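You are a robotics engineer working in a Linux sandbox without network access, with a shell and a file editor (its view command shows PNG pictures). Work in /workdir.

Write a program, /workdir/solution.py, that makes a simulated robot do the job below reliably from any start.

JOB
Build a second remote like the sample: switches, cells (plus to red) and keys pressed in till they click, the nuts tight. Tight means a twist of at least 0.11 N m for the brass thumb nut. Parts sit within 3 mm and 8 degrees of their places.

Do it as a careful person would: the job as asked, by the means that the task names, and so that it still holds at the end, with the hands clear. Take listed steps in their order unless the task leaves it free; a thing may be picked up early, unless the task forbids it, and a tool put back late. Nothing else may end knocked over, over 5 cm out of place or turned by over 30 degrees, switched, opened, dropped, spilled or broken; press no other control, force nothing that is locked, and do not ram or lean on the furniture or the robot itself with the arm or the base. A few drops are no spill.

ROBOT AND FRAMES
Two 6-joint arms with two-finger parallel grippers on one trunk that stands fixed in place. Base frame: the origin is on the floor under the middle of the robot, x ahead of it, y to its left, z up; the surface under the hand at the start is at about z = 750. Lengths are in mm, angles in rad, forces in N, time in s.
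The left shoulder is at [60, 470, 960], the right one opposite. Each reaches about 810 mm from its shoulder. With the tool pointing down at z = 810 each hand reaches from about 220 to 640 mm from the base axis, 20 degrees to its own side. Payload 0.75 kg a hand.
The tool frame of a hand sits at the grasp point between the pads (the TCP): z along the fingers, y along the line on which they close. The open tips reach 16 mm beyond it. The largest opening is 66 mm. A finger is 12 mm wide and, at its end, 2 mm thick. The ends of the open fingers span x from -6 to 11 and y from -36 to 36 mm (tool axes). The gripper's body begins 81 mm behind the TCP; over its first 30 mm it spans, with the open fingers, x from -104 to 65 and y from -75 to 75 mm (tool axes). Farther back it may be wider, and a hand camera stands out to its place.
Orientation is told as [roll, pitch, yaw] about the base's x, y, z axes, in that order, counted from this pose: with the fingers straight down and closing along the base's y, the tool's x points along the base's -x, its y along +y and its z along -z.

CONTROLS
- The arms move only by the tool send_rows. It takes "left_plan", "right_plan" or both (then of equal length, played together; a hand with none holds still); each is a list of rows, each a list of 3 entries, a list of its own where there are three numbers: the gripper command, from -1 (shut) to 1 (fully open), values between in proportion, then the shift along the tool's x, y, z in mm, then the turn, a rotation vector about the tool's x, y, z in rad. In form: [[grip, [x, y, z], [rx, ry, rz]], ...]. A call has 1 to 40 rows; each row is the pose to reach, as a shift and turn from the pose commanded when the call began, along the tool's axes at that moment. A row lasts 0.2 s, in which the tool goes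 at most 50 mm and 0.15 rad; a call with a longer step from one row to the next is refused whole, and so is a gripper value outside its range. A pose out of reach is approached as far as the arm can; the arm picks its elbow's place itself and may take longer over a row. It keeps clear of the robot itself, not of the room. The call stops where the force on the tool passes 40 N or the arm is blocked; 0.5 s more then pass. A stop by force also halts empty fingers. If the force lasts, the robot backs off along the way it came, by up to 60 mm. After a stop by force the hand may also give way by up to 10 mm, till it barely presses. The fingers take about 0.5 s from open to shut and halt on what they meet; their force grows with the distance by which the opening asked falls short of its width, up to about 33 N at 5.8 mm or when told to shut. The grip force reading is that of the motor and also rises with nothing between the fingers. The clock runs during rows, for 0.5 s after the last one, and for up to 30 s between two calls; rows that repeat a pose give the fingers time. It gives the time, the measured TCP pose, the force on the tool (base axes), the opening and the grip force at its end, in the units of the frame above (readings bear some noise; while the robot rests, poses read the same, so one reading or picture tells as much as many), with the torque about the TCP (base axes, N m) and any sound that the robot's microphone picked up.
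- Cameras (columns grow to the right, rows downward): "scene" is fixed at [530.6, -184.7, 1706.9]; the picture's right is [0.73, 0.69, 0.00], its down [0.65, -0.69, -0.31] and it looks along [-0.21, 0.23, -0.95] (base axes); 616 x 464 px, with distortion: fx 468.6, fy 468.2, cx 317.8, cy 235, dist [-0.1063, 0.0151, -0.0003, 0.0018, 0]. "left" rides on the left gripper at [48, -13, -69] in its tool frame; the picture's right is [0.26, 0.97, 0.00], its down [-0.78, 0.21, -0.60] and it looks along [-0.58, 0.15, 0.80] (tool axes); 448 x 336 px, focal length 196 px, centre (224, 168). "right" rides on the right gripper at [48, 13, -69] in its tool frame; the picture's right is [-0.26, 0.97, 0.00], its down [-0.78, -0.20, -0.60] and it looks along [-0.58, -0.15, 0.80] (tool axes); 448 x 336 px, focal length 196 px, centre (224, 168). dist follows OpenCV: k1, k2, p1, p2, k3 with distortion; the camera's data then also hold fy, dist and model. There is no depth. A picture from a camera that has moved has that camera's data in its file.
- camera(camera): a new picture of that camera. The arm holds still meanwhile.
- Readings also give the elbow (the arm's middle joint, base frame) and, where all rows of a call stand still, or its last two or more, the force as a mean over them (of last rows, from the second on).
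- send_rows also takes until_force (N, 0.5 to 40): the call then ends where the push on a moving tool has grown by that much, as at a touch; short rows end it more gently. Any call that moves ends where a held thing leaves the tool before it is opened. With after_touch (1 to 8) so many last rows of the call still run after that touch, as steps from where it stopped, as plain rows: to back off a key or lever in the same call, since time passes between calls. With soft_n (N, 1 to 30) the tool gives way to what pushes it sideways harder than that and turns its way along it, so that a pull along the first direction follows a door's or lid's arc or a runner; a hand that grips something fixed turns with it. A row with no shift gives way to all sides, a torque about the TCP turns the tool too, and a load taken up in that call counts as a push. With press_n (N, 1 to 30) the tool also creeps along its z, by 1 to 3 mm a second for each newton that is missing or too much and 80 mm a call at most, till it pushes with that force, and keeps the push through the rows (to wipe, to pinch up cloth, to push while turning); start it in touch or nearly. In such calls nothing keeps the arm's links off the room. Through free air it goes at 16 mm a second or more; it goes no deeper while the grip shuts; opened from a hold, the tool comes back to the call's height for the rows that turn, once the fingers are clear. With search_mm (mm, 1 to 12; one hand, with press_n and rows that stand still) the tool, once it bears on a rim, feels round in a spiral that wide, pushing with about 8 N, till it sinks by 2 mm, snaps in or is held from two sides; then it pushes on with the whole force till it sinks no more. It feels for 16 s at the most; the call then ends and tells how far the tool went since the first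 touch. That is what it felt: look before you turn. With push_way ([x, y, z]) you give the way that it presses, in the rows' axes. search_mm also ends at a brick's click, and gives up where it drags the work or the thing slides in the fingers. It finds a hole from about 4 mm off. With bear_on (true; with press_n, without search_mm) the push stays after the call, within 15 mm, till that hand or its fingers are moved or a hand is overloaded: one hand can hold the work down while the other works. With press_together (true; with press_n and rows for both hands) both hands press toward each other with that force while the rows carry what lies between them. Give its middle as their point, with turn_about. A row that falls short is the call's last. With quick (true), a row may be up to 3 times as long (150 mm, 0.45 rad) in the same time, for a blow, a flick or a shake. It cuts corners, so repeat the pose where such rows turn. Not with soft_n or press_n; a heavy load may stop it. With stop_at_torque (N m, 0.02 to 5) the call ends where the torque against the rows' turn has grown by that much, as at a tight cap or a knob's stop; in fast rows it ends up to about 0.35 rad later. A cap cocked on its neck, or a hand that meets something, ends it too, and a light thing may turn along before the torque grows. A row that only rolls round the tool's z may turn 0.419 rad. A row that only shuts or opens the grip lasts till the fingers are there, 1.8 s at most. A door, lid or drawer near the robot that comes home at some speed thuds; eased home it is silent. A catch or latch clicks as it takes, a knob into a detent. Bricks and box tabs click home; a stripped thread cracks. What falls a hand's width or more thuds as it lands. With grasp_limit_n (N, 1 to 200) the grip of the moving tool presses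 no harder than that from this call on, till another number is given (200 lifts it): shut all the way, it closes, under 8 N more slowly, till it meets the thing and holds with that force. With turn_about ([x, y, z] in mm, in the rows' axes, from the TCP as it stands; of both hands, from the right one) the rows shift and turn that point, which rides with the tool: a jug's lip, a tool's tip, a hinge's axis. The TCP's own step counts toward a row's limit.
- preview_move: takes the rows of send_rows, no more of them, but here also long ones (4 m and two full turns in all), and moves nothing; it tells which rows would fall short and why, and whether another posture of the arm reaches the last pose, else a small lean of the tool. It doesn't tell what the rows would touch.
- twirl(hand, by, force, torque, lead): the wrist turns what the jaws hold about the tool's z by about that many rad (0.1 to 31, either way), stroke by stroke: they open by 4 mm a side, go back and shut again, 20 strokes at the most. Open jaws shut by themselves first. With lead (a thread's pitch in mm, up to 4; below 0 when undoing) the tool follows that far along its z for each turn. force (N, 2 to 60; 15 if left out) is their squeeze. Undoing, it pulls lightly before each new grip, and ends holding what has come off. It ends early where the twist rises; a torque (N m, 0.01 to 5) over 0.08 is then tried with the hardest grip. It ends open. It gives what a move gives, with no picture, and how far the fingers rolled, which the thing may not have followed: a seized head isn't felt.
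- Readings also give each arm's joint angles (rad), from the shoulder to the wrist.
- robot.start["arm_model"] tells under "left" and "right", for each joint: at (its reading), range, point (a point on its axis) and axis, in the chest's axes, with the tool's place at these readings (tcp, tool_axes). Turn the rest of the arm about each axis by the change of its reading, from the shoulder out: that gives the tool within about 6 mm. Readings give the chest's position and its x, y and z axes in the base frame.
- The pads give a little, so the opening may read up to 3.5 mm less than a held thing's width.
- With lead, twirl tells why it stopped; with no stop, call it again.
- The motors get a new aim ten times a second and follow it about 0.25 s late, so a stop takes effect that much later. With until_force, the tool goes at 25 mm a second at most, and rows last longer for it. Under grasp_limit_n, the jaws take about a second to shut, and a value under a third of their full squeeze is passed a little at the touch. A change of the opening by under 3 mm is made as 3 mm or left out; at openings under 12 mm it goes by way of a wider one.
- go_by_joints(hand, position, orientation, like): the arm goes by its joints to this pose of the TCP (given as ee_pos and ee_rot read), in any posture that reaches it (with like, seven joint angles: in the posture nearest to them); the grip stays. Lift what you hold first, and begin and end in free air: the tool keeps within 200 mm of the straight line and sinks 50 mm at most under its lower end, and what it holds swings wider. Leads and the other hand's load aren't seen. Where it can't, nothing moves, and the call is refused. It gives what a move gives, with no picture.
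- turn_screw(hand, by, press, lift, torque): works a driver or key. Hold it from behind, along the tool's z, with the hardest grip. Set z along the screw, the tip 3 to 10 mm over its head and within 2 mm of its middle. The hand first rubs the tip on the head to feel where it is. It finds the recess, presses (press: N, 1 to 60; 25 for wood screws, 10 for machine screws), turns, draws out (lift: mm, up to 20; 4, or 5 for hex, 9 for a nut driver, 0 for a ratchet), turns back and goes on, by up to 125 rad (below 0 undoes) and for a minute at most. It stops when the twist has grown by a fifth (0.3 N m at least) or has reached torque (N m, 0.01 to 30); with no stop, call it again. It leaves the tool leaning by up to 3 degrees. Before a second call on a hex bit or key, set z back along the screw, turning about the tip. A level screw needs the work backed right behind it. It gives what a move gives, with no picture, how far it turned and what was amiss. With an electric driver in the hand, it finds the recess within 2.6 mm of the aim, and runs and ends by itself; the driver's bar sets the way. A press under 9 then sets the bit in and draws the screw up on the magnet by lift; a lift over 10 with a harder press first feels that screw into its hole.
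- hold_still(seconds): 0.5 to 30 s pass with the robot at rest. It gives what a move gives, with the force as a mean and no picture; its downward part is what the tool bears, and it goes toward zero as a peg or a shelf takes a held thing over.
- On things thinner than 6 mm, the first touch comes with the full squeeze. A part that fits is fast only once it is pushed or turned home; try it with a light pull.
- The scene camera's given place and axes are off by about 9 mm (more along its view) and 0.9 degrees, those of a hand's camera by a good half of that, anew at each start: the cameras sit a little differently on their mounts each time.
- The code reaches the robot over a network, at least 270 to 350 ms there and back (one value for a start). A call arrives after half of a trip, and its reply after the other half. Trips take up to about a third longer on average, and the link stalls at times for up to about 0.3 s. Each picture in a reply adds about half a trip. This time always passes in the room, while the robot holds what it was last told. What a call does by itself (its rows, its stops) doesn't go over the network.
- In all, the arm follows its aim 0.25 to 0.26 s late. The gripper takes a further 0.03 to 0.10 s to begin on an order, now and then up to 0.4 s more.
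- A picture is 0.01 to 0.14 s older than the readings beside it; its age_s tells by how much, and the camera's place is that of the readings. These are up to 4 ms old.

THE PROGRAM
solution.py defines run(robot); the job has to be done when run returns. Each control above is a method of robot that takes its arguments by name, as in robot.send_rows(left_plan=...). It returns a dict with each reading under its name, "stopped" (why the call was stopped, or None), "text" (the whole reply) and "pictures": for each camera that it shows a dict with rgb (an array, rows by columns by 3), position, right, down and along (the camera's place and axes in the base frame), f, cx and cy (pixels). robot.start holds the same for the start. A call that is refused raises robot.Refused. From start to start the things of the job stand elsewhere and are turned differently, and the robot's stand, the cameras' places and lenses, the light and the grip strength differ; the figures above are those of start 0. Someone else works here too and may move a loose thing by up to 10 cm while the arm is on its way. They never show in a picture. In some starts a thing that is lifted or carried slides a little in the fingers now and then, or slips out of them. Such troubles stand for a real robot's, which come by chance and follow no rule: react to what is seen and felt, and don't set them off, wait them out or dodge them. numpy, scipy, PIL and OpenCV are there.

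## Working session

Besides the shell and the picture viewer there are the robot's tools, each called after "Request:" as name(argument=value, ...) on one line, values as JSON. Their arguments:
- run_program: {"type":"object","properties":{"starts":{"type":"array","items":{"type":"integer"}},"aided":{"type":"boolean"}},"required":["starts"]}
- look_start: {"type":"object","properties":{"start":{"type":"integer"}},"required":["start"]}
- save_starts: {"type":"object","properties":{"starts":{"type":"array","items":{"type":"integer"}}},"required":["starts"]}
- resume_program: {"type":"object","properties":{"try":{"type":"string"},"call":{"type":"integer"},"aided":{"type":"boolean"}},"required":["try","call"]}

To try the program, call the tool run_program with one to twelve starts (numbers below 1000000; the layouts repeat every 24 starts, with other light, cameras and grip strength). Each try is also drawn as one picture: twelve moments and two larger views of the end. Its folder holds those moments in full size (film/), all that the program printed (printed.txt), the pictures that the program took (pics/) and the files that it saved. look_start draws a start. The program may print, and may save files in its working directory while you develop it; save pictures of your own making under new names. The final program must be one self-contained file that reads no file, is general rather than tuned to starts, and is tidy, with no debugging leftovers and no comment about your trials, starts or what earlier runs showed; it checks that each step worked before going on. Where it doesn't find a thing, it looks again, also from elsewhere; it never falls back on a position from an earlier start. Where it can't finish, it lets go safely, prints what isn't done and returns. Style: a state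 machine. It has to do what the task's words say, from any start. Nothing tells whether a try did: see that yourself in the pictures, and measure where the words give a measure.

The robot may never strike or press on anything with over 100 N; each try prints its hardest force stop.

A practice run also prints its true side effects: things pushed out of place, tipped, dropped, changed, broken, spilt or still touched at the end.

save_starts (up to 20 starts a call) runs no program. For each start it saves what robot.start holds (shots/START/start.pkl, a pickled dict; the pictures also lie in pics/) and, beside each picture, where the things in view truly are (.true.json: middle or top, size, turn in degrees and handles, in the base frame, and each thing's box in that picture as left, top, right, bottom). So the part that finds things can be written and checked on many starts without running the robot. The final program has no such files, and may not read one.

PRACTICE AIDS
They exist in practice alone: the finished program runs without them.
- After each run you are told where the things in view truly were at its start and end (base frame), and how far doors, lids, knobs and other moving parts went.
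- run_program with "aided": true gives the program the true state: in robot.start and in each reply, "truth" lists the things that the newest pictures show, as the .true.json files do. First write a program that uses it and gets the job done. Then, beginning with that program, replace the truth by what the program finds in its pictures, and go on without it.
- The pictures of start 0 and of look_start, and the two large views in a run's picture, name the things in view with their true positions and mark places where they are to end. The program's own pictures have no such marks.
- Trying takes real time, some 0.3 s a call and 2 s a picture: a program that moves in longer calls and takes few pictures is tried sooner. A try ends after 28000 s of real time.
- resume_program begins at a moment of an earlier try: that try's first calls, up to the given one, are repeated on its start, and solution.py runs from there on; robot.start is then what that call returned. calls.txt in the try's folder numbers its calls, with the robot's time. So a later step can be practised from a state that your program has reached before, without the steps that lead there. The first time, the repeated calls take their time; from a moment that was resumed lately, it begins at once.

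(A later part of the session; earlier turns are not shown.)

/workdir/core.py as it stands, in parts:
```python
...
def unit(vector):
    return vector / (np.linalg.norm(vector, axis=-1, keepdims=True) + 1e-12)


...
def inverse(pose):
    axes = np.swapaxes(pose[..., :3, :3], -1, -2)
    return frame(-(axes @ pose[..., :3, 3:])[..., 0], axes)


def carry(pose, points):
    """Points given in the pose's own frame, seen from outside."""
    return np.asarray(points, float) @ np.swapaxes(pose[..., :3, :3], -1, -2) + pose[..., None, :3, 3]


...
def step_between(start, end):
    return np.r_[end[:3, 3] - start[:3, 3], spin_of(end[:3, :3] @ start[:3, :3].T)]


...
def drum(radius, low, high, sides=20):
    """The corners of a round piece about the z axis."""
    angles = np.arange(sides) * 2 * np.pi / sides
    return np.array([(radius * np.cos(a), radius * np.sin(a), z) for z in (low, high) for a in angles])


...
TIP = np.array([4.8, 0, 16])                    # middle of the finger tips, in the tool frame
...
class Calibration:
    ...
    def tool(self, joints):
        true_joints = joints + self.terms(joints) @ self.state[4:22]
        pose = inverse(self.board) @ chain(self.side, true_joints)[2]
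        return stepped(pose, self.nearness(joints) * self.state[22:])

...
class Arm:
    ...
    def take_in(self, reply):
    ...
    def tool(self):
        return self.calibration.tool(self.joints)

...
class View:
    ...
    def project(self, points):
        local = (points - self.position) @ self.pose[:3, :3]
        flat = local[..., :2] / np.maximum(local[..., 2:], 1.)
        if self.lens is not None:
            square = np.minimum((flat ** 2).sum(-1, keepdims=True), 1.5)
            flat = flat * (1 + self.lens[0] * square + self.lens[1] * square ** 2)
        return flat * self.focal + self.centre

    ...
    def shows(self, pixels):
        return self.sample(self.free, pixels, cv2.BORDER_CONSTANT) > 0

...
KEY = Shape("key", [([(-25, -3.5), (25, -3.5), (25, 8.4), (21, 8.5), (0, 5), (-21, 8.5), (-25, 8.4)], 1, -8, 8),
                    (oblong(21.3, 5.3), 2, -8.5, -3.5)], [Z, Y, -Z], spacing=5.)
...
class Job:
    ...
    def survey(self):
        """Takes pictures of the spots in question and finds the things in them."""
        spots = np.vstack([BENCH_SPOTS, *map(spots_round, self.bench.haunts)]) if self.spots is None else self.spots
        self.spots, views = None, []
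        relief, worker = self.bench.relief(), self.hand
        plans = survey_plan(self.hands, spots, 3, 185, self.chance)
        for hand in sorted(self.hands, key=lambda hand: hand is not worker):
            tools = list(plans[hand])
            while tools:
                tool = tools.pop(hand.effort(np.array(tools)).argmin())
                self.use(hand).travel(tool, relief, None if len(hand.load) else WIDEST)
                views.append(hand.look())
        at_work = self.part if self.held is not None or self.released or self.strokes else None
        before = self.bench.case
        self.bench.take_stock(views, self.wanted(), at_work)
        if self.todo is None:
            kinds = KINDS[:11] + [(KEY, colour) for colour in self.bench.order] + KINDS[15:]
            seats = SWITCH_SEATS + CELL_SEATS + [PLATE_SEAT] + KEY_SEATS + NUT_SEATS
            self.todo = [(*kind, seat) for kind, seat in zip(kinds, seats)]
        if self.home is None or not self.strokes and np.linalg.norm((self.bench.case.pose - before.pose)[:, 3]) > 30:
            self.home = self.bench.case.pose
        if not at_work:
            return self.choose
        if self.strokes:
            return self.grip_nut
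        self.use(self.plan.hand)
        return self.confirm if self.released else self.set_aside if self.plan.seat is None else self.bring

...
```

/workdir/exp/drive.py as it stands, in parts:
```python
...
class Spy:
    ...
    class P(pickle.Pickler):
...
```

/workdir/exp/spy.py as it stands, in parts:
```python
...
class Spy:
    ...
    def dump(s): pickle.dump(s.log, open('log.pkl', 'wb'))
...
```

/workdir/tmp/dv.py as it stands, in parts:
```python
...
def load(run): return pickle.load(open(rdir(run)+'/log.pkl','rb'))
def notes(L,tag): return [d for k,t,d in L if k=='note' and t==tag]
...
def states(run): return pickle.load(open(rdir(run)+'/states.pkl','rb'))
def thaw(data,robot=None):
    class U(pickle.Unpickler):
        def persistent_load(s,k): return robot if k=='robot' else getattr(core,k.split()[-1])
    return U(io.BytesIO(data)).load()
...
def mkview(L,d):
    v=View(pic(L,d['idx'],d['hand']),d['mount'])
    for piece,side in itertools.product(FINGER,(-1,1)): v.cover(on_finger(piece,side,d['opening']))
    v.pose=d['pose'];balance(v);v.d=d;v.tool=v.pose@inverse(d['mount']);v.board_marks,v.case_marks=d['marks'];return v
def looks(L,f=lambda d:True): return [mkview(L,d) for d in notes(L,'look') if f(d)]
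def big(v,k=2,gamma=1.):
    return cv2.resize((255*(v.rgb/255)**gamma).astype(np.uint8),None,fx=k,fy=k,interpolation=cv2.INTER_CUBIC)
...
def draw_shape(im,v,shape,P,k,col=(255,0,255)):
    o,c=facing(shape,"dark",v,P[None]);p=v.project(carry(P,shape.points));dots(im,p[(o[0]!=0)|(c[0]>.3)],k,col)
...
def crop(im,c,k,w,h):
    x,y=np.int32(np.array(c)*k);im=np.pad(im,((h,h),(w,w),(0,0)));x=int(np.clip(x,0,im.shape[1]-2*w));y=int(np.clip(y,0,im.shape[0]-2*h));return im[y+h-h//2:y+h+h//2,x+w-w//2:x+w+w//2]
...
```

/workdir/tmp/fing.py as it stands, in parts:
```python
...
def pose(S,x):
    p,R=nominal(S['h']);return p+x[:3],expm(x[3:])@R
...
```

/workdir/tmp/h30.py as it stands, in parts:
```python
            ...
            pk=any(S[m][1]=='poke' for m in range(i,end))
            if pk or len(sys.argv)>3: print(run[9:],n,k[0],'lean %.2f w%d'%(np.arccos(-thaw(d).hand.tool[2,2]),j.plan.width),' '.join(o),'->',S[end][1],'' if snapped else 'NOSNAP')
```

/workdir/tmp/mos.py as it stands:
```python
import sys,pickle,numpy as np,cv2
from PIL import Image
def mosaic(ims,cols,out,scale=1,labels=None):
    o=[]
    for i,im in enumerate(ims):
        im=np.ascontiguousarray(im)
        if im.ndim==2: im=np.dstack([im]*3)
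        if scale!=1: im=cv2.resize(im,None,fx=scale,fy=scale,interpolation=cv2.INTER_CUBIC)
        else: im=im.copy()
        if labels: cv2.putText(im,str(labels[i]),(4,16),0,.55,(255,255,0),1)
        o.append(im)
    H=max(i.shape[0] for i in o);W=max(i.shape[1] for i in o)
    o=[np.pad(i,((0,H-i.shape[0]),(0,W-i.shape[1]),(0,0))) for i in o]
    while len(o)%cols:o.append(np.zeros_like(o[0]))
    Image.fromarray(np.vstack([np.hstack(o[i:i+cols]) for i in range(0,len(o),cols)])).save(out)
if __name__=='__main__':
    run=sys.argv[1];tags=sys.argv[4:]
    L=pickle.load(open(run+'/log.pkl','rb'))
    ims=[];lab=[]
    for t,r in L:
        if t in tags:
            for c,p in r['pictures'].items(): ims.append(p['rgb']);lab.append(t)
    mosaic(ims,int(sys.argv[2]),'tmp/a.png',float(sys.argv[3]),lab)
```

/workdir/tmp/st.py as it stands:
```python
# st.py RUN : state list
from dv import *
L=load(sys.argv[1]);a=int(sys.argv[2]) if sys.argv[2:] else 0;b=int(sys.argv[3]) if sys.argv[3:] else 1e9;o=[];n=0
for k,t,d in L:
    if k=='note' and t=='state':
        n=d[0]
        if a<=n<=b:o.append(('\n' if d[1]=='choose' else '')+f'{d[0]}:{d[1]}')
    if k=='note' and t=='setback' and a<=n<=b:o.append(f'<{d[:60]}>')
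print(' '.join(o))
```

View /workdir/tmp/a.png

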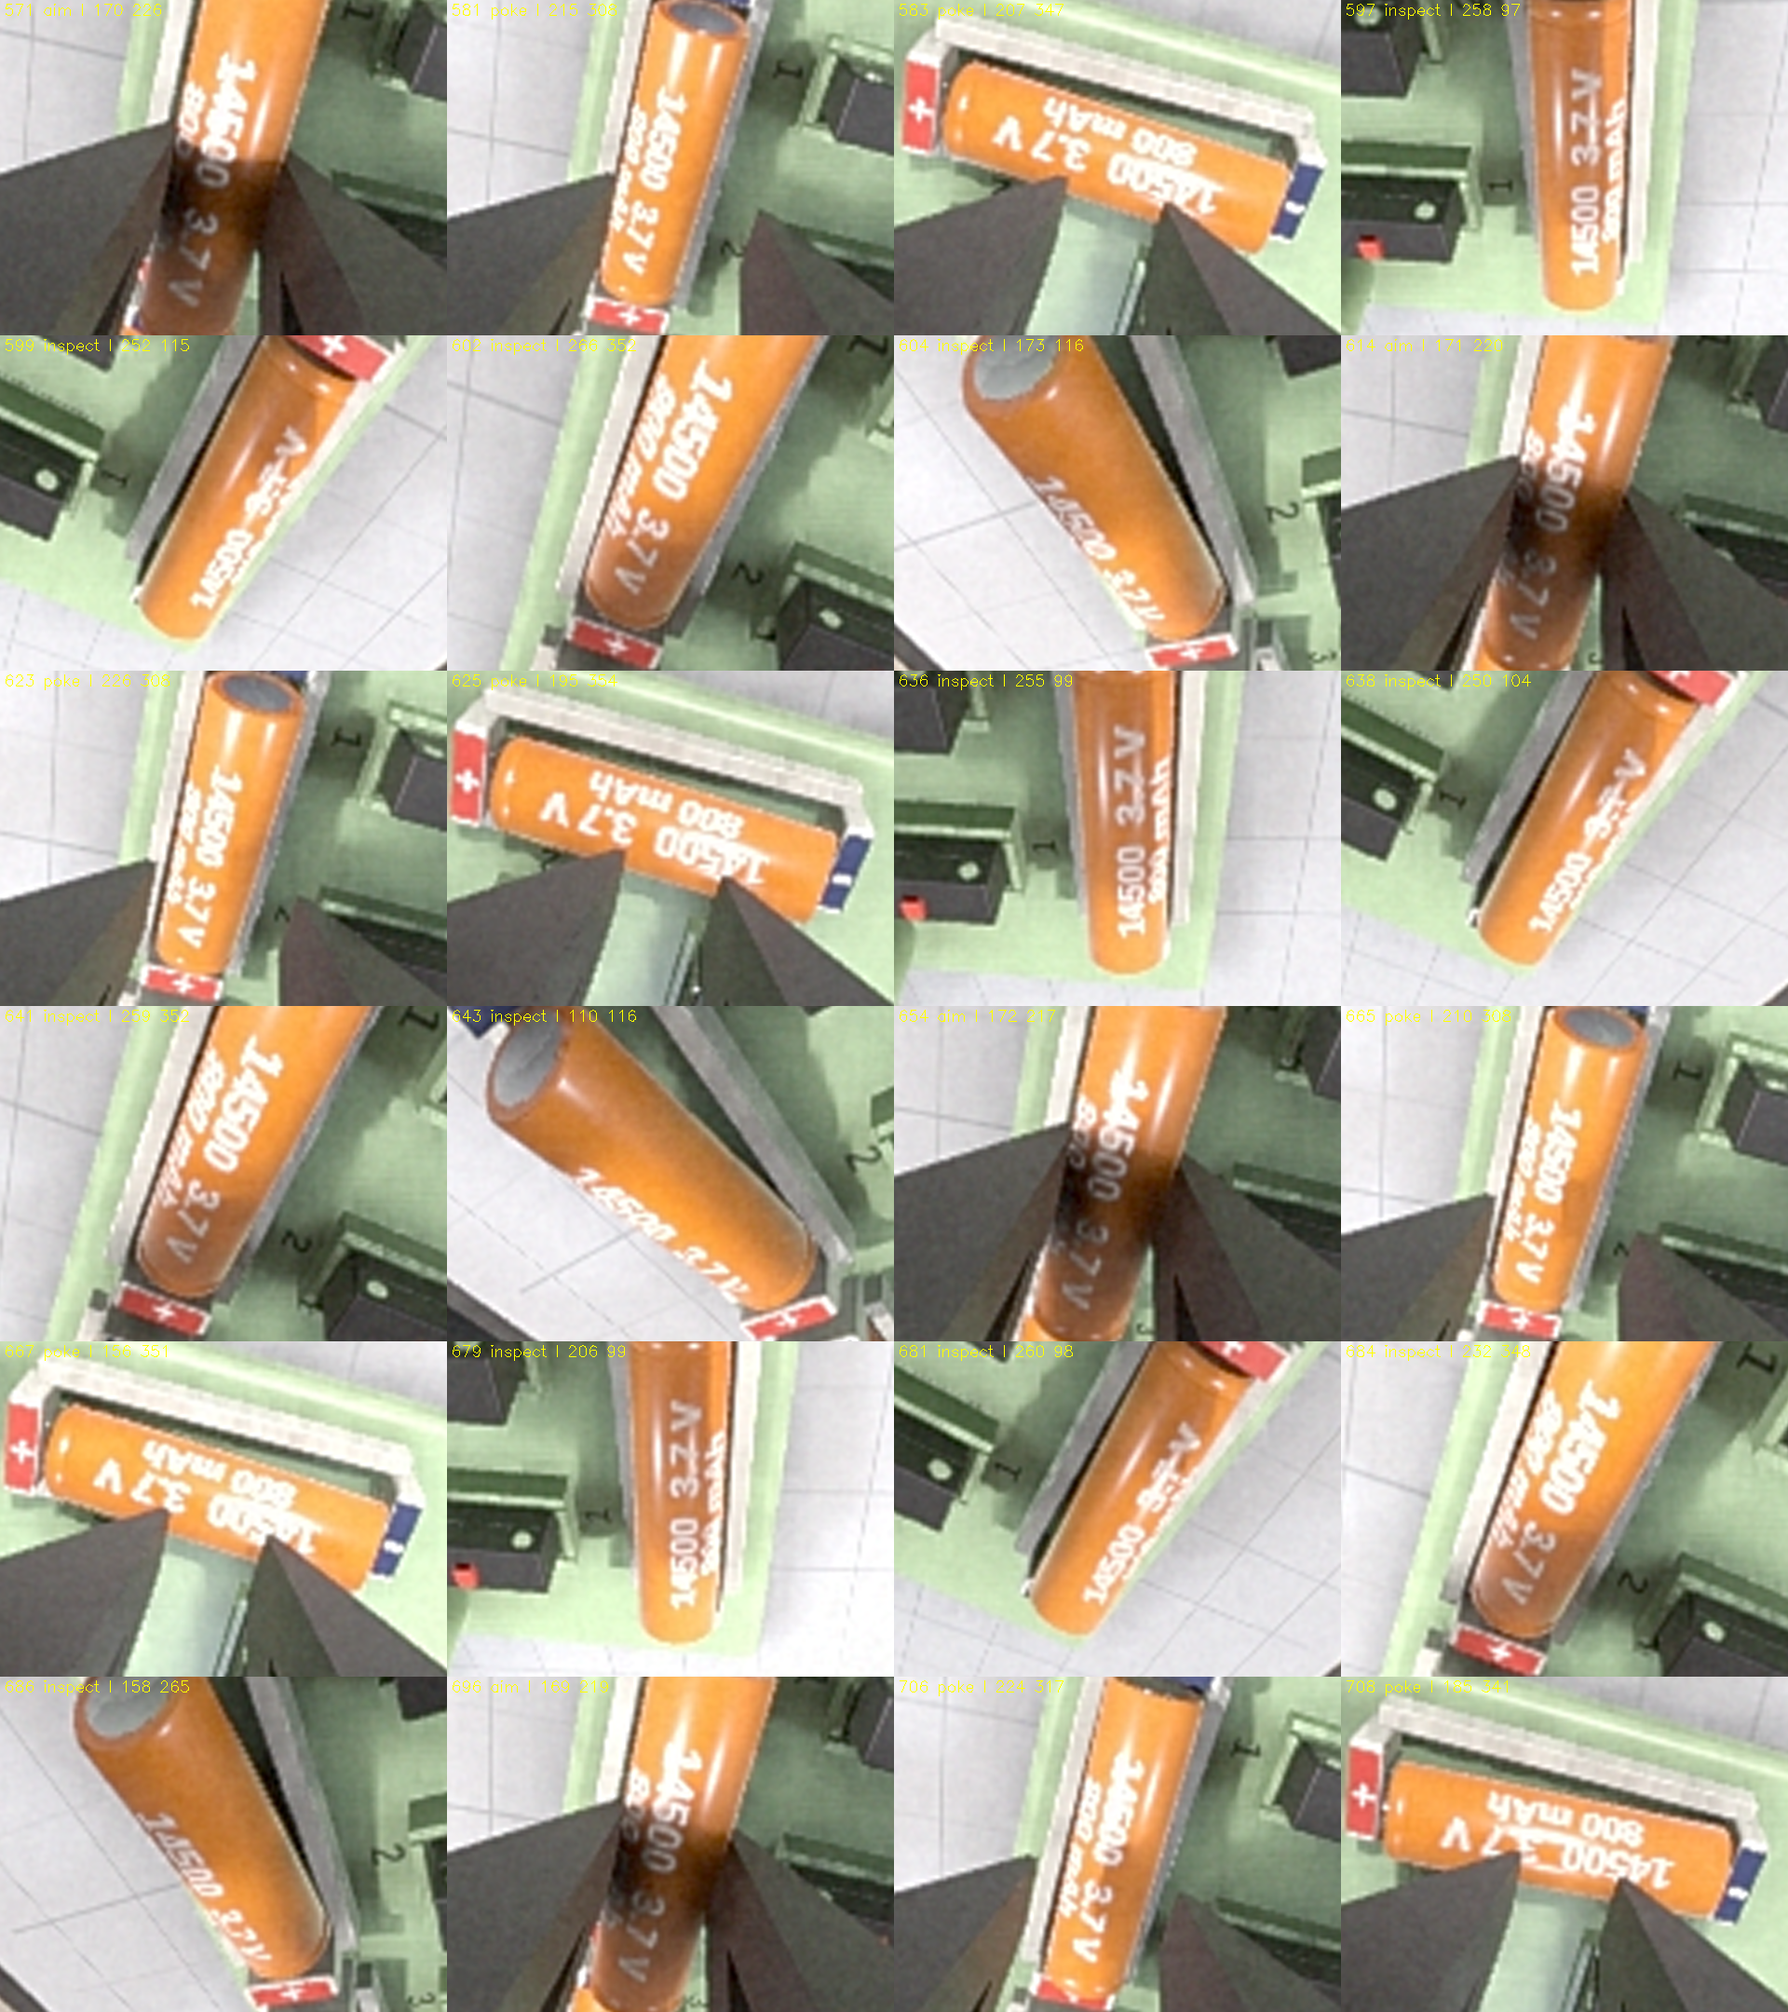

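```bash
cd /workdir && cat tmp/dv.py | head -60; ls runs | tail -40; cat > tmp/h60.py <<'EOF'
from dv import *
# cell insertions: seat-relative pose along the way, case drag, outcome
for pre in sys.argv[1:]:
  for run in sorted(glob.glob(f'/workdir/runs/{pre}*')):
    name=run.split('/')[-1]
    try: L=load(name);S=states(name)
    except Exception as e: continue
    calls=[e for e in L[1:] if e[0]!='note']
    for i,(n,s,d) in enumerate(S):
        if s!='tilt_in': continue
        j=thaw(d);h=j.hand;seat=j.bench.case.pose@j.seat;n2=S[i+1][0]
        rel=[]
        for e in calls[n:n2]:
            h.take_in(e[2]);P=inverse(seat)@h.tool@j.held
            m=carry(P,[-24*X])[0];rel.append((len(e[1][h.name+'_plan']),m[0]+24,m[1],m[2],h.force[2]))
        k=max(range(len(rel)),key=lambda k:rel[k][0]*(k>0))
        nxt=[t[1] for t in S[i+1:i+6]]
        ok='record' in nxt and 'recover' not in nxt[:nxt.index('record')]
        after=next((thaw(t[2]) for t in S[i+1:i+6] if t[1] in('record','recover')),None)
        drag=(inverse(seat)@after.bench.case.pose@j.seat)[:3,3] if after else np.zeros(3)
        cam=(inverse(seat)@h.tool@h.mount)[:3,3]
        print(name[:3],name[9:],n,h.name[0],'OK ' if ok else 'BAD','against x%5.1f y%5.1f z%5.1f'%rel[k-1][1:4],'end x%5.1f z%5.1f Fz%4.1f'%(rel[k][1],rel[k][3],rel[k][4]),'last z%5.1f'%rel[-1][3],'drag%5.1f'%drag[0],'cam %4.0f'%cam[0],'held',(inverse(j.held)@np.r_[TIP,1])[:3].round(1),'lean %.2f'%np.arcsin((inverse(seat)@h.tool)[0,2]))
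EOF
cd tmp && python3 h60.py 027 028 029
```

```text
import sys,pickle,glob,time,io;sys.path.insert(0,'/workdir');sys.path.insert(0,'/workdir/tmp')
from core import *
import core
from mos import mosaic
np.set_printoptions(precision=2,suppress=True,linewidth=200)
SHAPES={s.name:s for s in(SWITCH,KEY,NUT,CELL,PLATE)}
def rdir(run): return sorted(glob.glob(f'/workdir/runs/{run}*'))[0] if not glob.glob(f'/workdir/runs/{run}') else f'/workdir/runs/{run}'
def load(run): return pickle.load(open(rdir(run)+'/log.pkl','rb'))
def notes(L,tag): return [d for k,t,d in L if k=='note' and t==tag]
class Dummy:
    def __init__(s,L): s.start=L[0][2]
def states(run): return pickle.load(open(rdir(run)+'/states.pkl','rb'))
def thaw(data,robot=None):
    class U(pickle.Unpickler):
        def persistent_load(s,k): return robot if k=='robot' else getattr(core,k.split()[-1])
    return U(io.BytesIO(data)).load()
def pic(L,idx,hand):
    p=L[idx][2]['pictures'][hand]; return dict(p,rgb=cv2.imdecode(p['rgb'],1))
def mkview(L,d):
    v=View(pic(L,d['idx'],d['hand']),d['mount'])
    for piece,side in itertools.product(FINGER,(-1,1)): v.cover(on_finger(piece,side,d['opening']))
    v.pose=d['pose'];balance(v);v.d=d;v.tool=v.pose@inverse(d['mount']);v.board_marks,v.case_marks=d['marks'];return v
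def looks(L,f=lambda d:True): return [mkview(L,d) for d in notes(L,'look') if f(d)]
def big(v,k=2,gamma=1.):
    return cv2.resize((255*(v.rgb/255)**gamma).astype(np.uint8),None,fx=k,fy=k,interpolation=cv2.INTER_CUBIC)
def dots(im,uv,k,col=(255,0,0),r=1):
    for p in uv:
        if abs(p).max()<3000: cv2.circle(im,(int((p[0]*k-.5)*8),int((p[1]*k-.5)*8)),int(r*8),col,-1,cv2.LINE_AA,3)
def draw_shape(im,v,shape,P,k,col=(255,0,255)):
    o,c=facing(shape,"dark",v,P[None]);p=v.project(carry(P,shape.points));dots(im,p[(o[0]!=0)|(c[0]>.3)],k,col)
def draw_case(im,v,case,k):
    P=[box((x-14,x+14),(y-5,y+5),[SOCKET_RIM]) for x in SOCKET_X for y in SOCKET_Y]+[np.array([[PLATE_X,y,STUD_TOP] for y in POST_Y])]
    for p in P:
        p=carry(case,p)
        if ((p-v.position)@v.pose[:3,2]).min()>10: dots(im,v.project(p),k,(255,0,0))
def crop(im,c,k,w,h):
    x,y=np.int32(np.array(c)*k);im=np.pad(im,((h,h),(w,w),(0,0)));x=int(np.clip(x,0,im.shape[1]-2*w));y=int(np.clip(y,0,im.shape[0]-2*h));return im[y+h-h//2:y+h+h//2,x+w-w//2:x+w+w//2]
def origin(L):
    T=L[0][2].get('truth')
    return np.array([t['centre'] for t in T if 'plate' in t['name']][0])+[-60,220,-11] if T else None
025_start139
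025_start140
025_start141
025_start142
026_start240
026_start241
026_start242
026_start243
026_start244
026_start245
026_start246
026_start247
026_start248
026_start249
026_start250
026_start251
027_start254
027_start255
027_start258
027_start260
027_start262
027_start263
027_start272
027_start275
028_start295
028_start296
028_start298
028_start302
028_start303
028_start307
028_start308
028_start310
029_start1008
029_start1009
029_start1010
029_start1019
029_start1021
029_start1026
029_start1027
029_start1031
028 295 468 l OK  against x  3.5 y -0.2 z  8.4 end x -8.9 z  3.5 Fz 4.0 last z  3.5 drag -9.8 cam   32 held [-1.9  0.  -1.9] lean -0.10
028 295 518 l OK  against x  3.0 y  0.0 z  8.1 end x -8.1 z  3.8 Fz 3.2 last z  3.8 drag -9.2 cam   34 held [-0.7  0.  -2.8] lean -0.10
028 296 577 l OK  against x  2.7 y -0.6 z  7.7 end x -7.7 z  4.6 Fz 2.3 last z  4.6 drag -8.5 cam  -54 held [ 0.9  0.2 -1.2] lean -0.00
028 296 634 l OK  against x  3.2 y -0.2 z  8.0 end x -8.1 z  4.9 Fz 2.3 last z  4.9 drag -9.0 cam  -54 held [-0.   0.2 -3.2] lean -0.01
028 298 710 l OK  against x  3.1 y -0.7 z  8.3 end x -7.2 z  4.0 Fz 2.1 last z  4.0 drag -7.0 cam  -26 held [ 0.2  0.1 -1.5] lean -0.28
028 298 766 l OK  against x  4.1 y  0.6 z  8.8 end x -7.9 z  4.8 Fz 2.3 last z  4.8 drag -9.2 cam   51 held [-1.  -0.1 -4.3] lean -0.27
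028 302 546 l OK  against x  3.6 y -0.1 z  8.2 end x -7.4 z  4.8 Fz 0.5 last z  4.8 drag -8.5 cam  -55 held [-0.3  0.  -3.3] lean -0.01
028 302 604 l OK  against x  2.7 y -0.6 z  7.8 end x -7.0 z  3.7 Fz 1.9 last z  3.7 drag -8.3 cam  -54 held [-0.1  0.1 -3.1] lean -0.01
028 303 599 l OK  against x  3.0 y -0.5 z  9.1 end x -7.7 z  3.9 Fz 1.5 last z  3.9 drag -7.5 cam  -51 held [ 0.  -0.  -3.1] lean -0.01
028 303 656 l OK  against x  2.8 y  0.4 z  8.6 end x -7.6 z  4.3 Fz 1.0 last z  4.3 drag -8.1 cam  -51 held [ 0.  -0.  -1.2] lean -0.01
028 307 519 r BAD against x  2.8 y  0.0 z  8.9 end x-10.2 z  7.7 Fz 1.6 last z  6.0 drag -8.3 cam  -53 held [-0.2 -0.1 -1.8] lean 0.06
028 307 564 l OK  against x  2.4 y  0.0 z  8.3 end x -7.8 z  4.6 Fz 2.6 last z  4.6 drag -7.9 cam   27 held [-0.1 -0.1 -3.4] lean 0.08
028 307 623 l BAD against x  3.0 y  0.4 z  8.1 end x -8.4 z  6.3 Fz 3.4 last z  6.3 drag -9.4 cam  -54 held [ 1.9  0.1 -2.3] lean 0.07
028 307 660 l OK  against x  3.4 y  0.2 z  7.7 end x -8.6 z  4.8 Fz 2.6 last z  4.8 drag -9.0 cam  -41 held [ 1.3  0.1 -2.8] lean -0.09
028 308 675 l OK  against x  3.2 y  0.7 z  8.4 end x -7.9 z  3.0 Fz 3.9 last z  3.0 drag -8.6 cam  -46 held [ 0.5 -0.1 -2.5] lean -0.01
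028 308 732 l OK  against x  3.3 y  0.3 z  8.5 end x -8.4 z  4.0 Fz 3.3 last z  4.0 drag -8.9 cam  -47 held [-0.1  0.1 -3. ] lean -0.01
028 310 544 l OK  against x  2.8 y -0.1 z  7.8 end x -8.1 z  4.4 Fz 1.6 last z  4.4 drag -8.8 cam  -46 held [ 1.9  0.1 -2.5] lean -0.00
028 310 601 l OK  against x  3.0 y -0.2 z  7.9 end x -7.7 z  4.1 Fz 1.4 last z  4.1 drag -7.5 cam  -43 held [ 0.8  0.1 -3.6] lean -0.04
029 1008 488 l OK  against x  3.4 y -0.4 z  7.9 end x -9.6 z  4.0 Fz 2.0 last z  4.0 drag-10.1 cam  -45 held [-0.2  0.  -1.7] lean -0.01
029 1008 547 l OK  against x  3.3 y  0.4 z  8.5 end x -7.1 z  4.6 Fz 1.8 last z  4.6 drag -7.4 cam  -43 held [ 0.4  0.1 -2.3] lean -0.01
029 1009 620 l OK  against x  3.5 y  0.7 z  8.2 end x -7.7 z  3.6 Fz 2.0 last z  3.6 drag -7.8 cam  -51 held [-0.4 -0.  -1.9] lean -0.01
029 1009 677 l OK  against x  3.4 y  0.2 z  7.8 end x -9.2 z  4.0 Fz 3.0 last z  4.0 drag -9.3 cam  -51 held [-0.1  0.  -2.4] lean -0.01
029 1010 448 r BAD against x  2.6 y -0.1 z  8.7 end x -8.6 z  7.8 Fz 0.1 last z  4.7 drag -8.3 cam  -49 held [-0.1  0.  -1. ] lean 0.06
029 1010 492 r BAD against x  2.5 y  0.4 z  8.1 end x -9.7 z  8.5 Fz 0.5 last z  8.2 drag-10.7 cam   34 held [-0.6  0.1 -3. ] lean -0.12
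029 1010 523 l OK  against x  2.7 y -0.1 z  7.8 end x -8.1 z  4.6 Fz 2.4 last z  4.6 drag -8.4 cam  -57 held [-0.5  0.1 -3.1] lean -0.01
029 1010 578 l OK  against x  2.7 y -0.3 z  7.6 end x -7.4 z  4.8 Fz 1.5 last z  4.8 drag -7.5 cam  -56 held [-0.1  0.1 -2.6] lean -0.01
029 1019 517 l OK  against x  2.7 y -0.2 z  8.5 end x -7.0 z  4.1 Fz 2.0 last z  4.1 drag -7.4 cam  -56 held [-0.3  0.1 -3.1] lean -0.01
029 1019 572 l OK  against x  3.6 y  0.0 z  8.0 end x -8.2 z  3.9 Fz 2.3 last z  3.9 drag -9.0 cam  -57 held [-0.2  0.1 -3.3] lean -0.01
029 1021 533 l OK  against x  3.0 y -0.3 z  8.7 end x -8.3 z  4.1 Fz 1.8 last z  4.1 drag -8.6 cam  -57 held [-0.5  0.  -2.8] lean -0.01
029 1021 587 l OK  against x  3.7 y -0.2 z  8.8 end x -7.3 z  3.8 Fz 2.7 last z  3.8 drag -7.6 cam  -55 held [-0.2  0.  -2.9] lean -0.01
029 1026 557 l BAD against x  3.9 y -0.6 z  7.6 end x -5.1 z  7.4 Fz 5.2 last z  6.0 drag -3.2 cam  -46 held [ 0.   0.  -2.1] lean 0.01
029 1026 595 l OK  against x  3.7 y -0.6 z  8.1 end x -7.6 z  5.1 Fz 1.2 last z  5.1 drag -7.5 cam  -61 held [-2.5  0.1 -0.1] lean 0.11
029 1026 650 l OK  against x  3.0 y  0.0 z  8.3 end x -8.4 z  3.5 Fz 2.0 last z  3.5 drag -8.9 cam   47 held [-0.2  0.  -1.9] lean -0.19
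029 1027 511 r OK  against x  3.6 y -0.2 z  7.8 end x -8.2 z  3.8 Fz-1.3 last z  3.8 drag -8.7 cam  -56 held [ 0.2 -0.  -1.9] lean 0.08
029 1027 571 l BAD against x  3.9 y  0.3 z  8.7 end x -7.2 z  5.8 Fz 4.3 last z  5.8 drag -7.4 cam  -46 held [-0.5 -0.1 -1.4] lean -0.09
029 1027 614 l BAD against x  2.9 y -0.5 z  8.9 end x -5.9 z  7.3 Fz 4.6 last z  6.0 drag -4.7 cam  -52 held [-0.2  0.1 -2. ] lean 0.01
029 1027 654 l BAD against x  3.1 y -0.8 z  8.6 end x -4.8 z  7.4 Fz 4.2 last z  5.8 drag -3.3 cam  -50 held [ 0.1 -0.  -3.3] lean 0.01
029 1027 696 l OK  against x  3.4 y  0.4 z  8.6 end x -8.0 z  4.3 Fz 2.1 last z  4.3 drag -7.9 cam  -53 held [ 0.5  0.  -2.8] lean -0.00
029 1031 528 l OK  against x  2.6 y -0.4 z  8.8 end x -7.2 z  4.0 Fz 1.3 last z  4.0 drag -7.7 cam  -47 held [-1.7  0.  -2. ] lean -0.10
029 1031 587 l BAD against x  2.4 y  0.6 z  8.2 end x -5.3 z  6.5 Fz 4.7 last z  4.7 drag -5.6 cam  -54 held [-1.5 -0.  -2. ] lean -0.00
029 1031 631 l OK  against x  3.3 y -0.4 z  9.2 end x -7.2 z  4.3 Fz 1.7 last z  4.3 drag -7.7 cam  -55 held [-0.5  0.  -2.7] lean -0.01
```

```bash
cd /workdir/tmp && cat > h61.py <<'EOF'
from dv import *
ims=[];lab=[]
for name in ('029_start1027','029_start1026'):
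  L=load(name)
  for end,yy in((1,62.6),(-1,5.25)):
    c=[]
    for d in notes(L,'look'):
        if d['case'] is None or d['n']>500 or d['marks'][1]<100: continue
        p=carry(d['case'],[[-39,yy-2*end,17]])[0];w=d['pose'][:3,3]-p;r=np.linalg.norm(w);wl=unit(w)@d['case'][:3,:3]
        c.append((-end*wl[1]/r*100,d,p))
    c.sort(key=lambda t:-t[0]);k=0
    for s,d,p in c:
        v=mkview(L,d)
        if v.shows(v.project(p+drum(10,0,8))).all():
            im=big(v,8,.6);ims.append(crop(im,v.project(p),8,400,400));lab.append(f"{d['n']} {end} {s:.2f}");k+=1
            if k==4:break
mosaic(ims,4,'/workdir/tmp/a.png',labels=lab)
EOF
python3 h61.py
```

```text
(no output)
```

View /workdir/tmp/a.png

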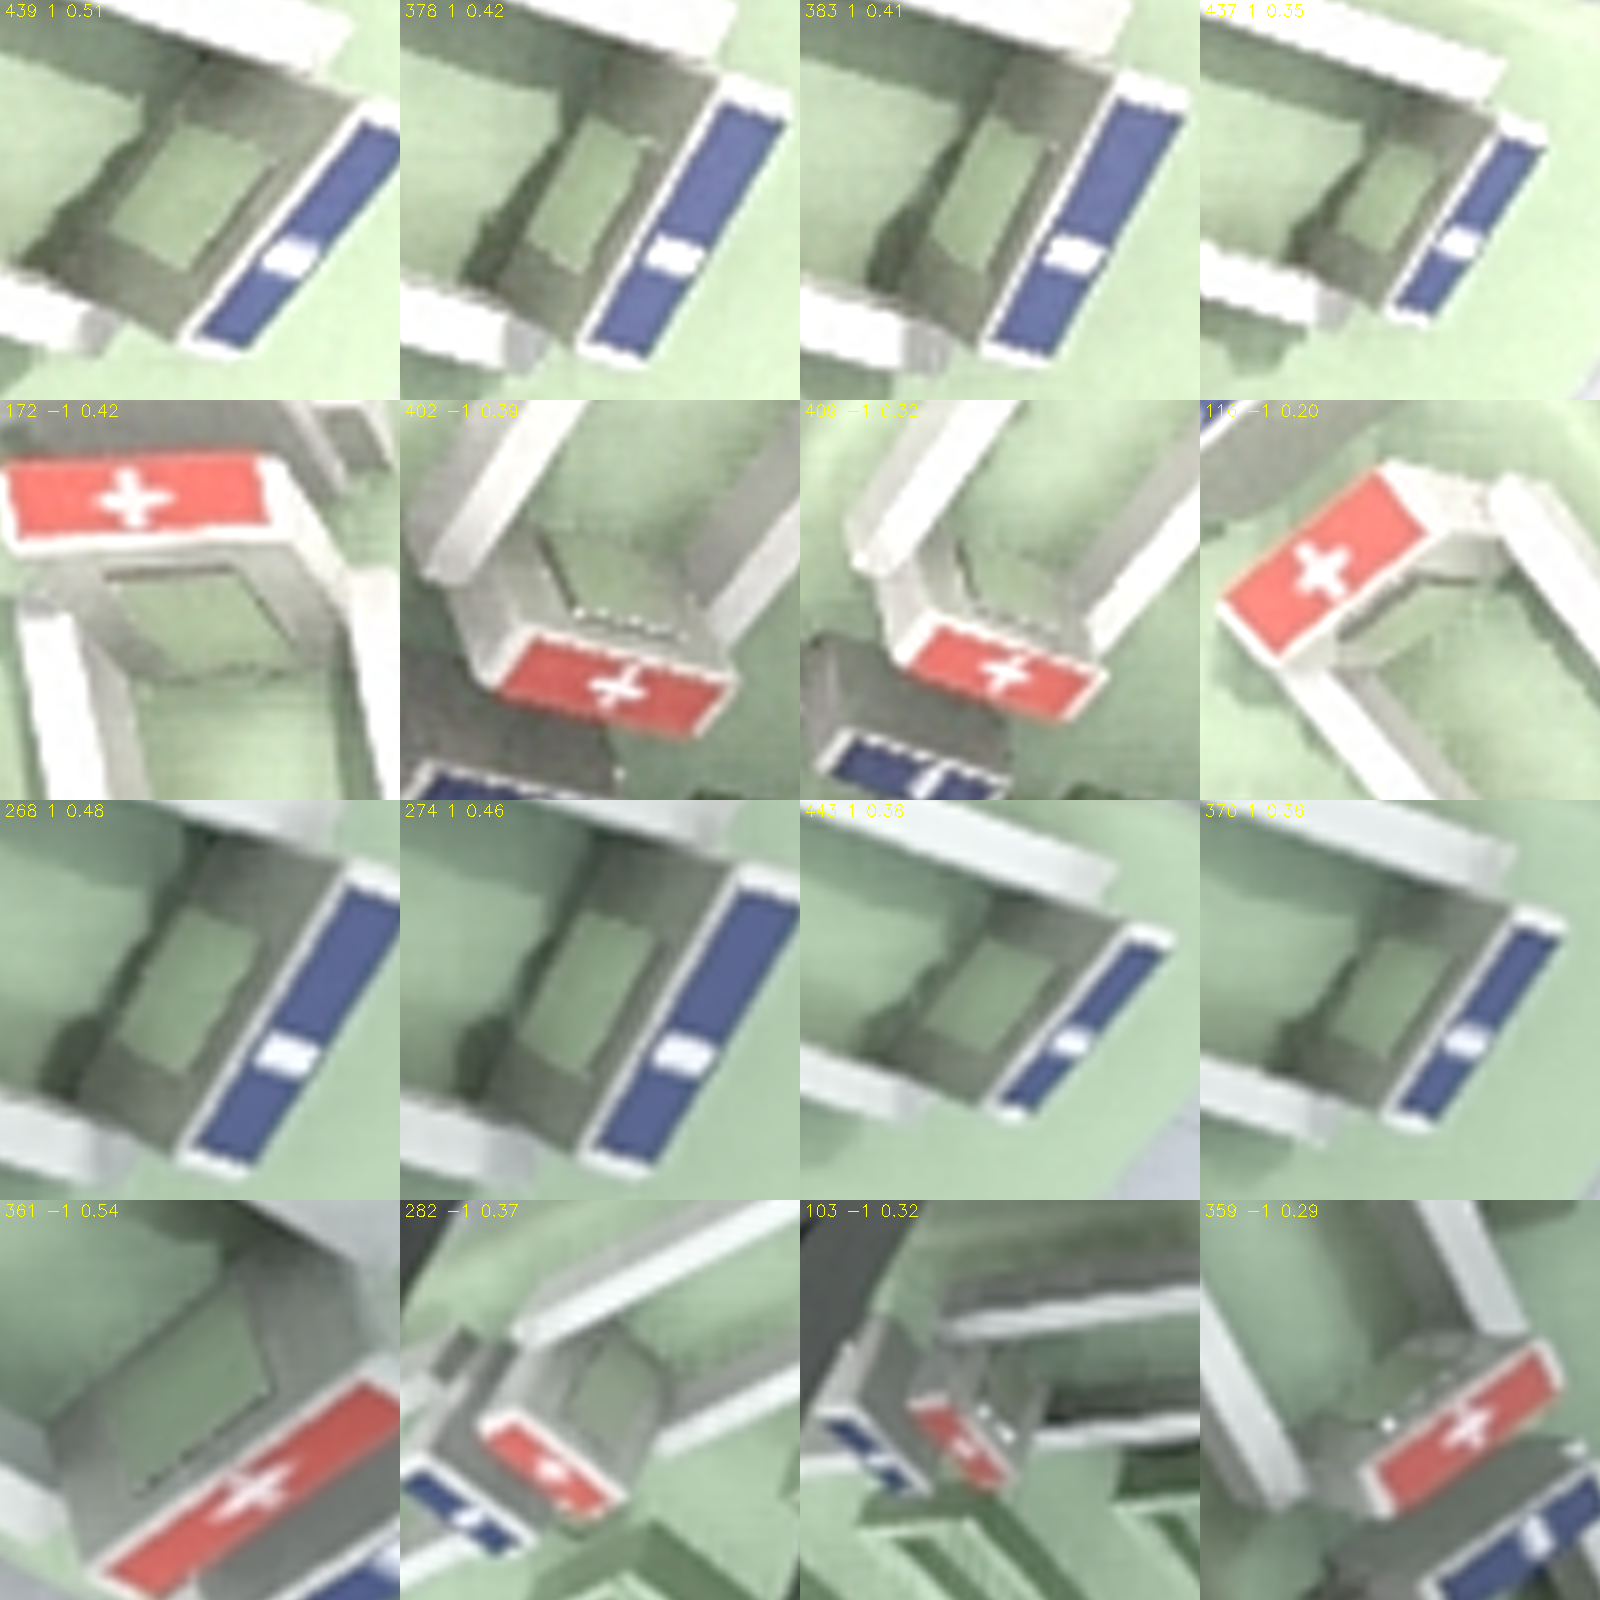

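```bash
cd /workdir/tmp && cat > h62.py <<'EOF'
from dv import *
from collections import defaultdict
R=defaultdict(list)
for pre in sys.argv[1:]:
  for run in sorted(glob.glob(f'/workdir/runs/{pre}*')):
    name=run.split('/')[-1]
    try: S=states(name)
    except Exception as e: continue
    last=None
    for i,(n,s,d) in enumerate(S):
        if s=='bring': h0=thaw(d).held
        if s=='release':
            j=thaw(d);p=j.part;R[p.colour,p.shape.name].append(p.misses)
            if p.shape is KEY and p.colour=='black':
                print(name,n,'misses',p.misses,'width',j.plan.width,'drift',step_between(h0,j.held).round(2))
for k,v in R.items(): print(k,len(v),np.mean(v).round(2),np.bincount(v))
EOF
python3 h62.py 028 029
```

```text
028_start295 622 misses 0 width 16.0 drift [-1.32  0.12  0.17 -0.   -0.01  0.  ]
028_start296 898 misses 0 width 16.0 drift [-0.1  -0.04  0.07 -0.    0.   -0.  ]
028_start298 1184 misses 0 width 16.0 drift [-0.06 -0.02  0.12 -0.    0.   -0.  ]
028_start302 675 misses 0 width 16.0 drift [-1.43 -0.    0.19 -0.   -0.   -0.01]
028_start303 947 misses 0 width 16.0 drift [-0.    0.02 -0.01 -0.   -0.   -0.  ]
028_start307 841 misses 0 width 50.0 drift [-2.68 -0.01  6.66 -0.    0.34  0.01]
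028_start307 885 misses 0 width 50.0 drift [-1.26  0.03  3.09 -0.    0.14  0.  ]
028_start308 804 misses 0 width 16.0 drift [-0.51 -0.02 -0.1  -0.    0.    0.  ]
028_start310 728 misses 0 width 16.0 drift [-0.54  0.09 -0.06 -0.    0.    0.  ]
029_start1008 622 misses 0 width 16.0 drift [-0.27  0.12 -0.09  0.   -0.    0.  ]
029_start1009 796 misses 0 width 16.0 drift [-0.07 -0.06 -0.15 -0.   -0.    0.  ]
029_start1010 751 misses 0 width 16.0 drift [-0.31  0.05 -0.07  0.   -0.   -0.  ]
029_start1019 668 misses 0 width 16.0 drift [-0.45  0.02 -0.   -0.    0.    0.  ]
029_start1021 723 misses 0 width 16.0 drift [-0.46 -0.05  0.    0.    0.   -0.  ]
029_start1026 773 misses 0 width 16.0 drift [-0.1  -0.13  0.11 -0.    0.   -0.  ]
029_start1027 994 misses 9 width 50.0 drift [-0.6  -0.04  0.06 -0.   -0.    0.  ]
029_start1031 705 misses 0 width 16.0 drift [-0.2  -0.08  0.04 -0.    0.   -0.  ]
('black', 'switch') 128 0.29 [106  16   2   2   1   0   0   1]
('orange', 'cell') 40 0.0 [40]
('pale green', 'plate') 17 0.82 [12  2  1  0  1  0  1]
('black', 'key') 17 0.53 [16  0  0  0  0  0  0  0  0  1]
('red', 'key') 16 0.0 [16]
('blue', 'key') 16 0.12 [14  2]
('green', 'key') 16 0.06 [15  1]
('brass', 'nut') 32 0.47 [28  1  2  0  0  0  0  0  0  0  1]
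```

```bash
cd /workdir/tmp && cat > h63.py <<'EOF'
from dv import *
from collections import defaultdict
R=defaultdict(list)
for pre in sys.argv[1:]:
  for run in sorted(glob.glob(f'/workdir/runs/{pre}*')):
    name=run.split('/')[-1]
    try: S=states(name)
    except Exception as e: continue
    for i,(n,s,d) in enumerate(S):
        if s=='bring':
            try: j=thaw(d)
            except Exception: continue
            p=j.part;nx=[t[1] for t in S[i+1:]]
            k=min([nx.index(x) for x in('record','recover','grip_nut') if x in nx] or [0])
            R[p.shape.name,p.colour=='black',j.plan.width].append((nx[k]!='recover',nx[:k].count('insert')))
for k,v in sorted(R.items()):
    v=np.array(v);print(k,len(v),'ok',v[:,0].sum(),'inserts',v[:,1].mean().round(2))
EOF
python3 h63.py 025 027 028 029; cd ..; python3 tmp/st.py 029_start1027 820 1010
```

```text
('cell', False, np.float64(14.0)) 53 ok 44 inserts 0.0
('key', False, np.float64(16.0)) 53 ok 52 inserts 1.06
('key', False, np.float64(50.0)) 14 ok 14 inserts 1.07
('key', True, np.float64(16.0)) 18 ok 18 inserts 1.0
('key', True, np.float64(50.0)) 7 ok 2 inserts 1.71
('nut', False, np.float64(19.5)) 41 ok 40 inserts 1.34
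('plate', False, np.float64(56.0)) 25 ok 22 inserts 1.56
('switch', True, np.float64(10.0)) 187 ok 185 inserts 1.23
('switch', True, np.float64(28.0)) 4 ok 4 inserts 1.25
820:aim 825:insert 827:press 828:release 831:confirm 831:record 
831:choose 832:inspect 838:take 844:bring 846:aim 850:insert 853:aim 857:insert 861:aim 866:insert 869:aim 872:insert 875:aim 881:insert 884:aim 886:insert 889:aim 896:insert <insert: the key does not go in> 899:recover 901:set_aside 901:put_down 908:inspect 912:take 918:bring 921:aim 929:insert 932:aim <aim: the key has slid too far in the fingers> 932:recover 934:set_aside 934:put_down 941:inspect 945:take 953:bring 956:aim <aim: the key has slid too far in the fingers> 956:recover 958:set_aside 958:put_down 965:inspect 971:take 977:bring 979:aim 984:insert 987:aim 991:insert 993:press 994:release 997:confirm 997:record 
997:choose 997:inspect 1001:take 1007:bring 1009:aim
```

```bash
cd /workdir && cat src/30_view.py | sed -n 1,150p
```

```text
# ---------------------------------------------------------------------------- pictures

# A finger is made of two convex pieces; y counts outward from half the opening.
FINGER = [np.array([(10.8, 0, 16), (-1.2, 0, 16), (8.8, 2.2, 16), (-1.2, 2.2, 16), (20.3, 5.5, -38.7),
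                    (20.3, 24.6, -38.7), (-25, 7, -54), (-25, 26, -54)]),
          np.array([(x, y, z) for x, z in [(20.3, -38.7), (25.3, -44), (27.7, -48.5), (27.2, -52), (25, -55.3),
                                           (19.5, -64), (-25, -54), (-25, -81)] for y in (1.6 - .1 * z, 28)])]
# The straight stretches of its outline: from, to, and a point inside the finger.
FINGER_EDGES = np.array([[(8.9, 3.0, 14), (14.8, 14.5, -14), (5, 3, 0)],
                         [(8.4, 0, 16.1), (1.2, 0, 16), (5, 3, 0)],
                         [(-2.2, .3, 13), (-18, 4.8, -32), (5, 3, 0)]])


def on_finger(points, side, opening):
    return (points + Y * opening / 2) * [1, side, 1]


def blurred(image, width):
    return cv2.GaussianBlur(image, (0, 0), width)


def specks(image):
    return blurred(image, .9) - blurred(image, 3.)


def unlike_black(colours):
    """From 0 to 1 for white-balanced colours that are too bright or too coloured for a black part."""
    high, low = colours.max(-1), colours.min(-1)
    return np.clip(np.maximum(5 * (high - .62), 10 * ((high - low) / (high + .1) - .15)), 0, 1)


def hull_mask(pixels, shape):
    hull = cv2.convexHull(np.int32(8 * pixels - 4))
    return cv2.fillConvexPoly(np.zeros(shape, np.uint8), hull, 1, shift=3) > 0


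def picture_pose(picture):
    axes = np.c_[picture["right"], picture["down"], picture["along"]]
    return frame(picture["position"], Rotation.from_matrix(axes).as_matrix())


class View:
    """A picture, with the pose of its camera."""

    def __init__(self, picture, pose):
        self.rgb = picture["rgb"].astype(np.float32)
        self.focal = np.array([picture["f"], picture.get("fy", picture["f"])])
        self.centre = np.array([picture["cx"], picture["cy"]])
        self.lens = picture.get("dist")
        self.pose = pose
        self.free = np.ones(self.rgb.shape[:2], np.uint8)
        self.white = np.full(3, np.percentile(self.rgb, 85), np.float32)
        self.layers = {}

    @property
    def position(self):
        return self.pose[:3, 3]

    def project(self, points):
        local = (points - self.position) @ self.pose[:3, :3]
        flat = local[..., :2] / np.maximum(local[..., 2:], 1.)
        if self.lens is not None:
            square = np.minimum((flat ** 2).sum(-1, keepdims=True), 1.5)
            flat = flat * (1 + self.lens[0] * square + self.lens[1] * square ** 2)
        return flat * self.focal + self.centre

    def slopes(self, points, normals, pivot):
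        """By how many px the points move along their normals for a step about the pivot."""
        local = (points - self.position) @ self.pose[:3, :3]
        across = np.c_[normals, -(normals * local[:, :2]).sum(1) / local[:, 2]] / local[:, 2:]
        shift = self.focal[0] * across @ self.pose[:3, :3].T
        return np.c_[shift, np.cross(points - pivot, shift)]

    def sample(self, image, pixels, border=cv2.BORDER_REPLICATE):
        if not pixels.size:
            return np.zeros(pixels.shape[:-1] + image.shape[2:], image.dtype)
        flat = np.clip(pixels.reshape(-1, 2) - .5, -9, 9999).astype(np.float32)
        rows = np.resize(flat, (len(flat) // 1024 + 1, min(1024, len(flat)), 2))
        values = cv2.remap(image, rows, None, cv2.INTER_LINEAR, borderMode=border)
        return values.reshape((-1,) + image.shape[2:])[:len(flat)].reshape(pixels.shape[:-1] + image.shape[2:])

    def shows(self, pixels):
        return self.sample(self.free, pixels, cv2.BORDER_CONSTANT) > 0

    def cover(self, corners, margin=3):
        """Marks the pixels behind a convex piece as hidden."""
        hull = np.int32(cv2.convexHull(np.float32(np.clip(self.project(corners), -4000, 4000))))
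        cv2.fillConvexPoly(self.free, hull, 0)
        cv2.polylines(self.free, [hull], True, 0, 2 * margin)

    def layer(self, name):
        """A picture in which things of one kind stand out; a clear edge is a step of about 1."""
        if name not in self.layers:
            red, green, blue = np.moveaxis(self.rgb / self.white, -1, 0)
            grey = (red + green + blue) / 3
            self.layers[name] = {
                "light": lambda: 1.5 * np.minimum(blue, 1.1),
                "shade": lambda: np.log(grey + .05),
                "dark": lambda: -1.8 * np.sqrt(grey + .01),
                "pale green": lambda: 4 * (green - blue) / (grey + .2),
                "not green": lambda: 4 * (blue - green) / (grey + .2),
                "green": lambda: 2.5 * (green - red) / (grey + .3),
                "red": lambda: 1.5 * (red - green) / (grey + .3),
                "blue": lambda: 3 * (blue - green) / (grey + .3),
                "yellow": lambda: 1.5 * (red - blue) / (grey + .3),
                "orange": lambda: np.clip(7 * (red - green) / (red + green + .1), 0, 1),
                "not black": lambda: self.free * unlike_black(blurred(self.rgb / self.white, 1)),
                "rivet": lambda: 4 * specks(self.layer("shade")) * np.clip(5 * (.7 - blurred(grey, 3)), 0, 1),
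                "button": lambda: 6 * specks(self.layer("red")),
                "bore": lambda: (5 * (blurred(self.layer("shade"), 4) - blurred(self.layer("shade"), 2))
                                 * np.clip(6 * blurred(self.layer("yellow"), 4) - 2.5, 0, 1)),
            }[name]()
        return self.layers[name]

    def gradient(self, name, blur):
        """The layer's slopes as step heights, with none along the board's rim and the fingers."""
        if (name, blur) not in self.layers:
            image = blurred(self.layer(name), blur) * np.float32(2.5 * np.hypot(blur, .9))
            keep = cv2.erode(self.free, np.ones((3, 3)))
            if name in ("dark", "shade"):
                keep = keep & ~self.rim(int(2 * blur + 3))
            self.layers[name, blur] = np.dstack(np.gradient(image)[::-1]) * keep[..., None]
        return self.layers[name, blur]

    def rim(self, width):
        """The pixels on the board's rim."""
        drawn = np.zeros_like(self.free)
        for side in np.split(RIM_POINTS, np.flatnonzero(np.diff(RIM_NORMALS, axis=0).any(1)) + 1):
            ahead = side[(side - self.position) @ self.pose[:3, 2] > 30]
            cv2.polylines(drawn, [np.int32(8 * self.project(ahead) - 4)], False, 1, width, shift=3)
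        return drawn

    def profiles(self, layer, pixels, normals, reach, length=1.5):
        """The layer across edges, in half-pixel steps to 4 px beyond the reach."""
        across = np.arange(-2 * reach - 8, 2 * reach + 9) / 2
        along = np.multiply.outer(np.ones(len(pixels)) * length, [-1, -.5, 0, .5, 1])
        tangents = normals[:, ::-1] * [1, -1]
        places = (pixels[:, None, None] + across[:, None] * normals[:, None, None]
                  + along[:, :, None, None] * tangents[:, None, None])
        values = self.sample(self.layer(layer), places).mean(1)
        values = cv2.GaussianBlur(values, (5, 1), .8) if len(values) else values
        return lambda shift: values[:, 8 + shift:values.shape[1] - 8 + shift]

    def peaks(self, response, pixels, normals, reach):
        """The offset (px) and the height of the best peak of each response within its reach."""
        middle = response.shape[1] // 2
        across = (np.arange(response.shape[1]) - middle) / 2
        score = response * np.exp(-.5 * (across / np.reshape(reach, (-1, 1))) ** 2)
```

```bash
cd /workdir/tmp && cat > h64.py <<'EOF'
from dv import *
# collect black-key looks in bring/aim with the held pose from the take
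out=[]
for pre in sys.argv[1:]:
  for run in sorted(glob.glob(f'/workdir/runs/{pre}*')):
    name=run.split('/')[-1]
    try: S=states(name)
    except Exception as e: continue
    L=None
    for i,(n,s,d) in enumerate(S):
        if s=='bring':
            try: j=thaw(d)
            except Exception: continue
            p=j.part
            if p.shape is not KEY or p.colour!='black': continue
            L=L or load(name)
            end=next((t[0] for t in S[i+1:] if t[1] not in('aim','insert')),1e9)
            vs=looks(L,lambda d:n<d['n']<=end and d['tag'] in('bring','aim'))
            for v in vs: v.layers.clear()
            out.append((name,n,j.plan.width,j.held,vs[:5]))
pickle.dump(out,open('bk.pkl','wb'));print(len(out))
EOF
python3 h64.py 025 027 028 029 && cat > h65.py <<'EOF'
from dv import *
ims=[];lab=[]
for name,n,w,held,vs in pickle.load(open('bk.pkl','rb')):
    if w<40: continue
    for v in (vs*4)[:4]:
        k=3;im=big(v,k,.6);P=v.tool@held;draw_shape(im,v,KEY,P,k);ims.append(crop(im,v.project(P[:3,3]),k,480,280));lab.append(f"{name[-4:]} {v.d['n']} {v.d['tag']}")
mosaic(ims,4,'/workdir/tmp/a.png',labels=lab)
EOF
python3 h65.py
```

```text
25
```

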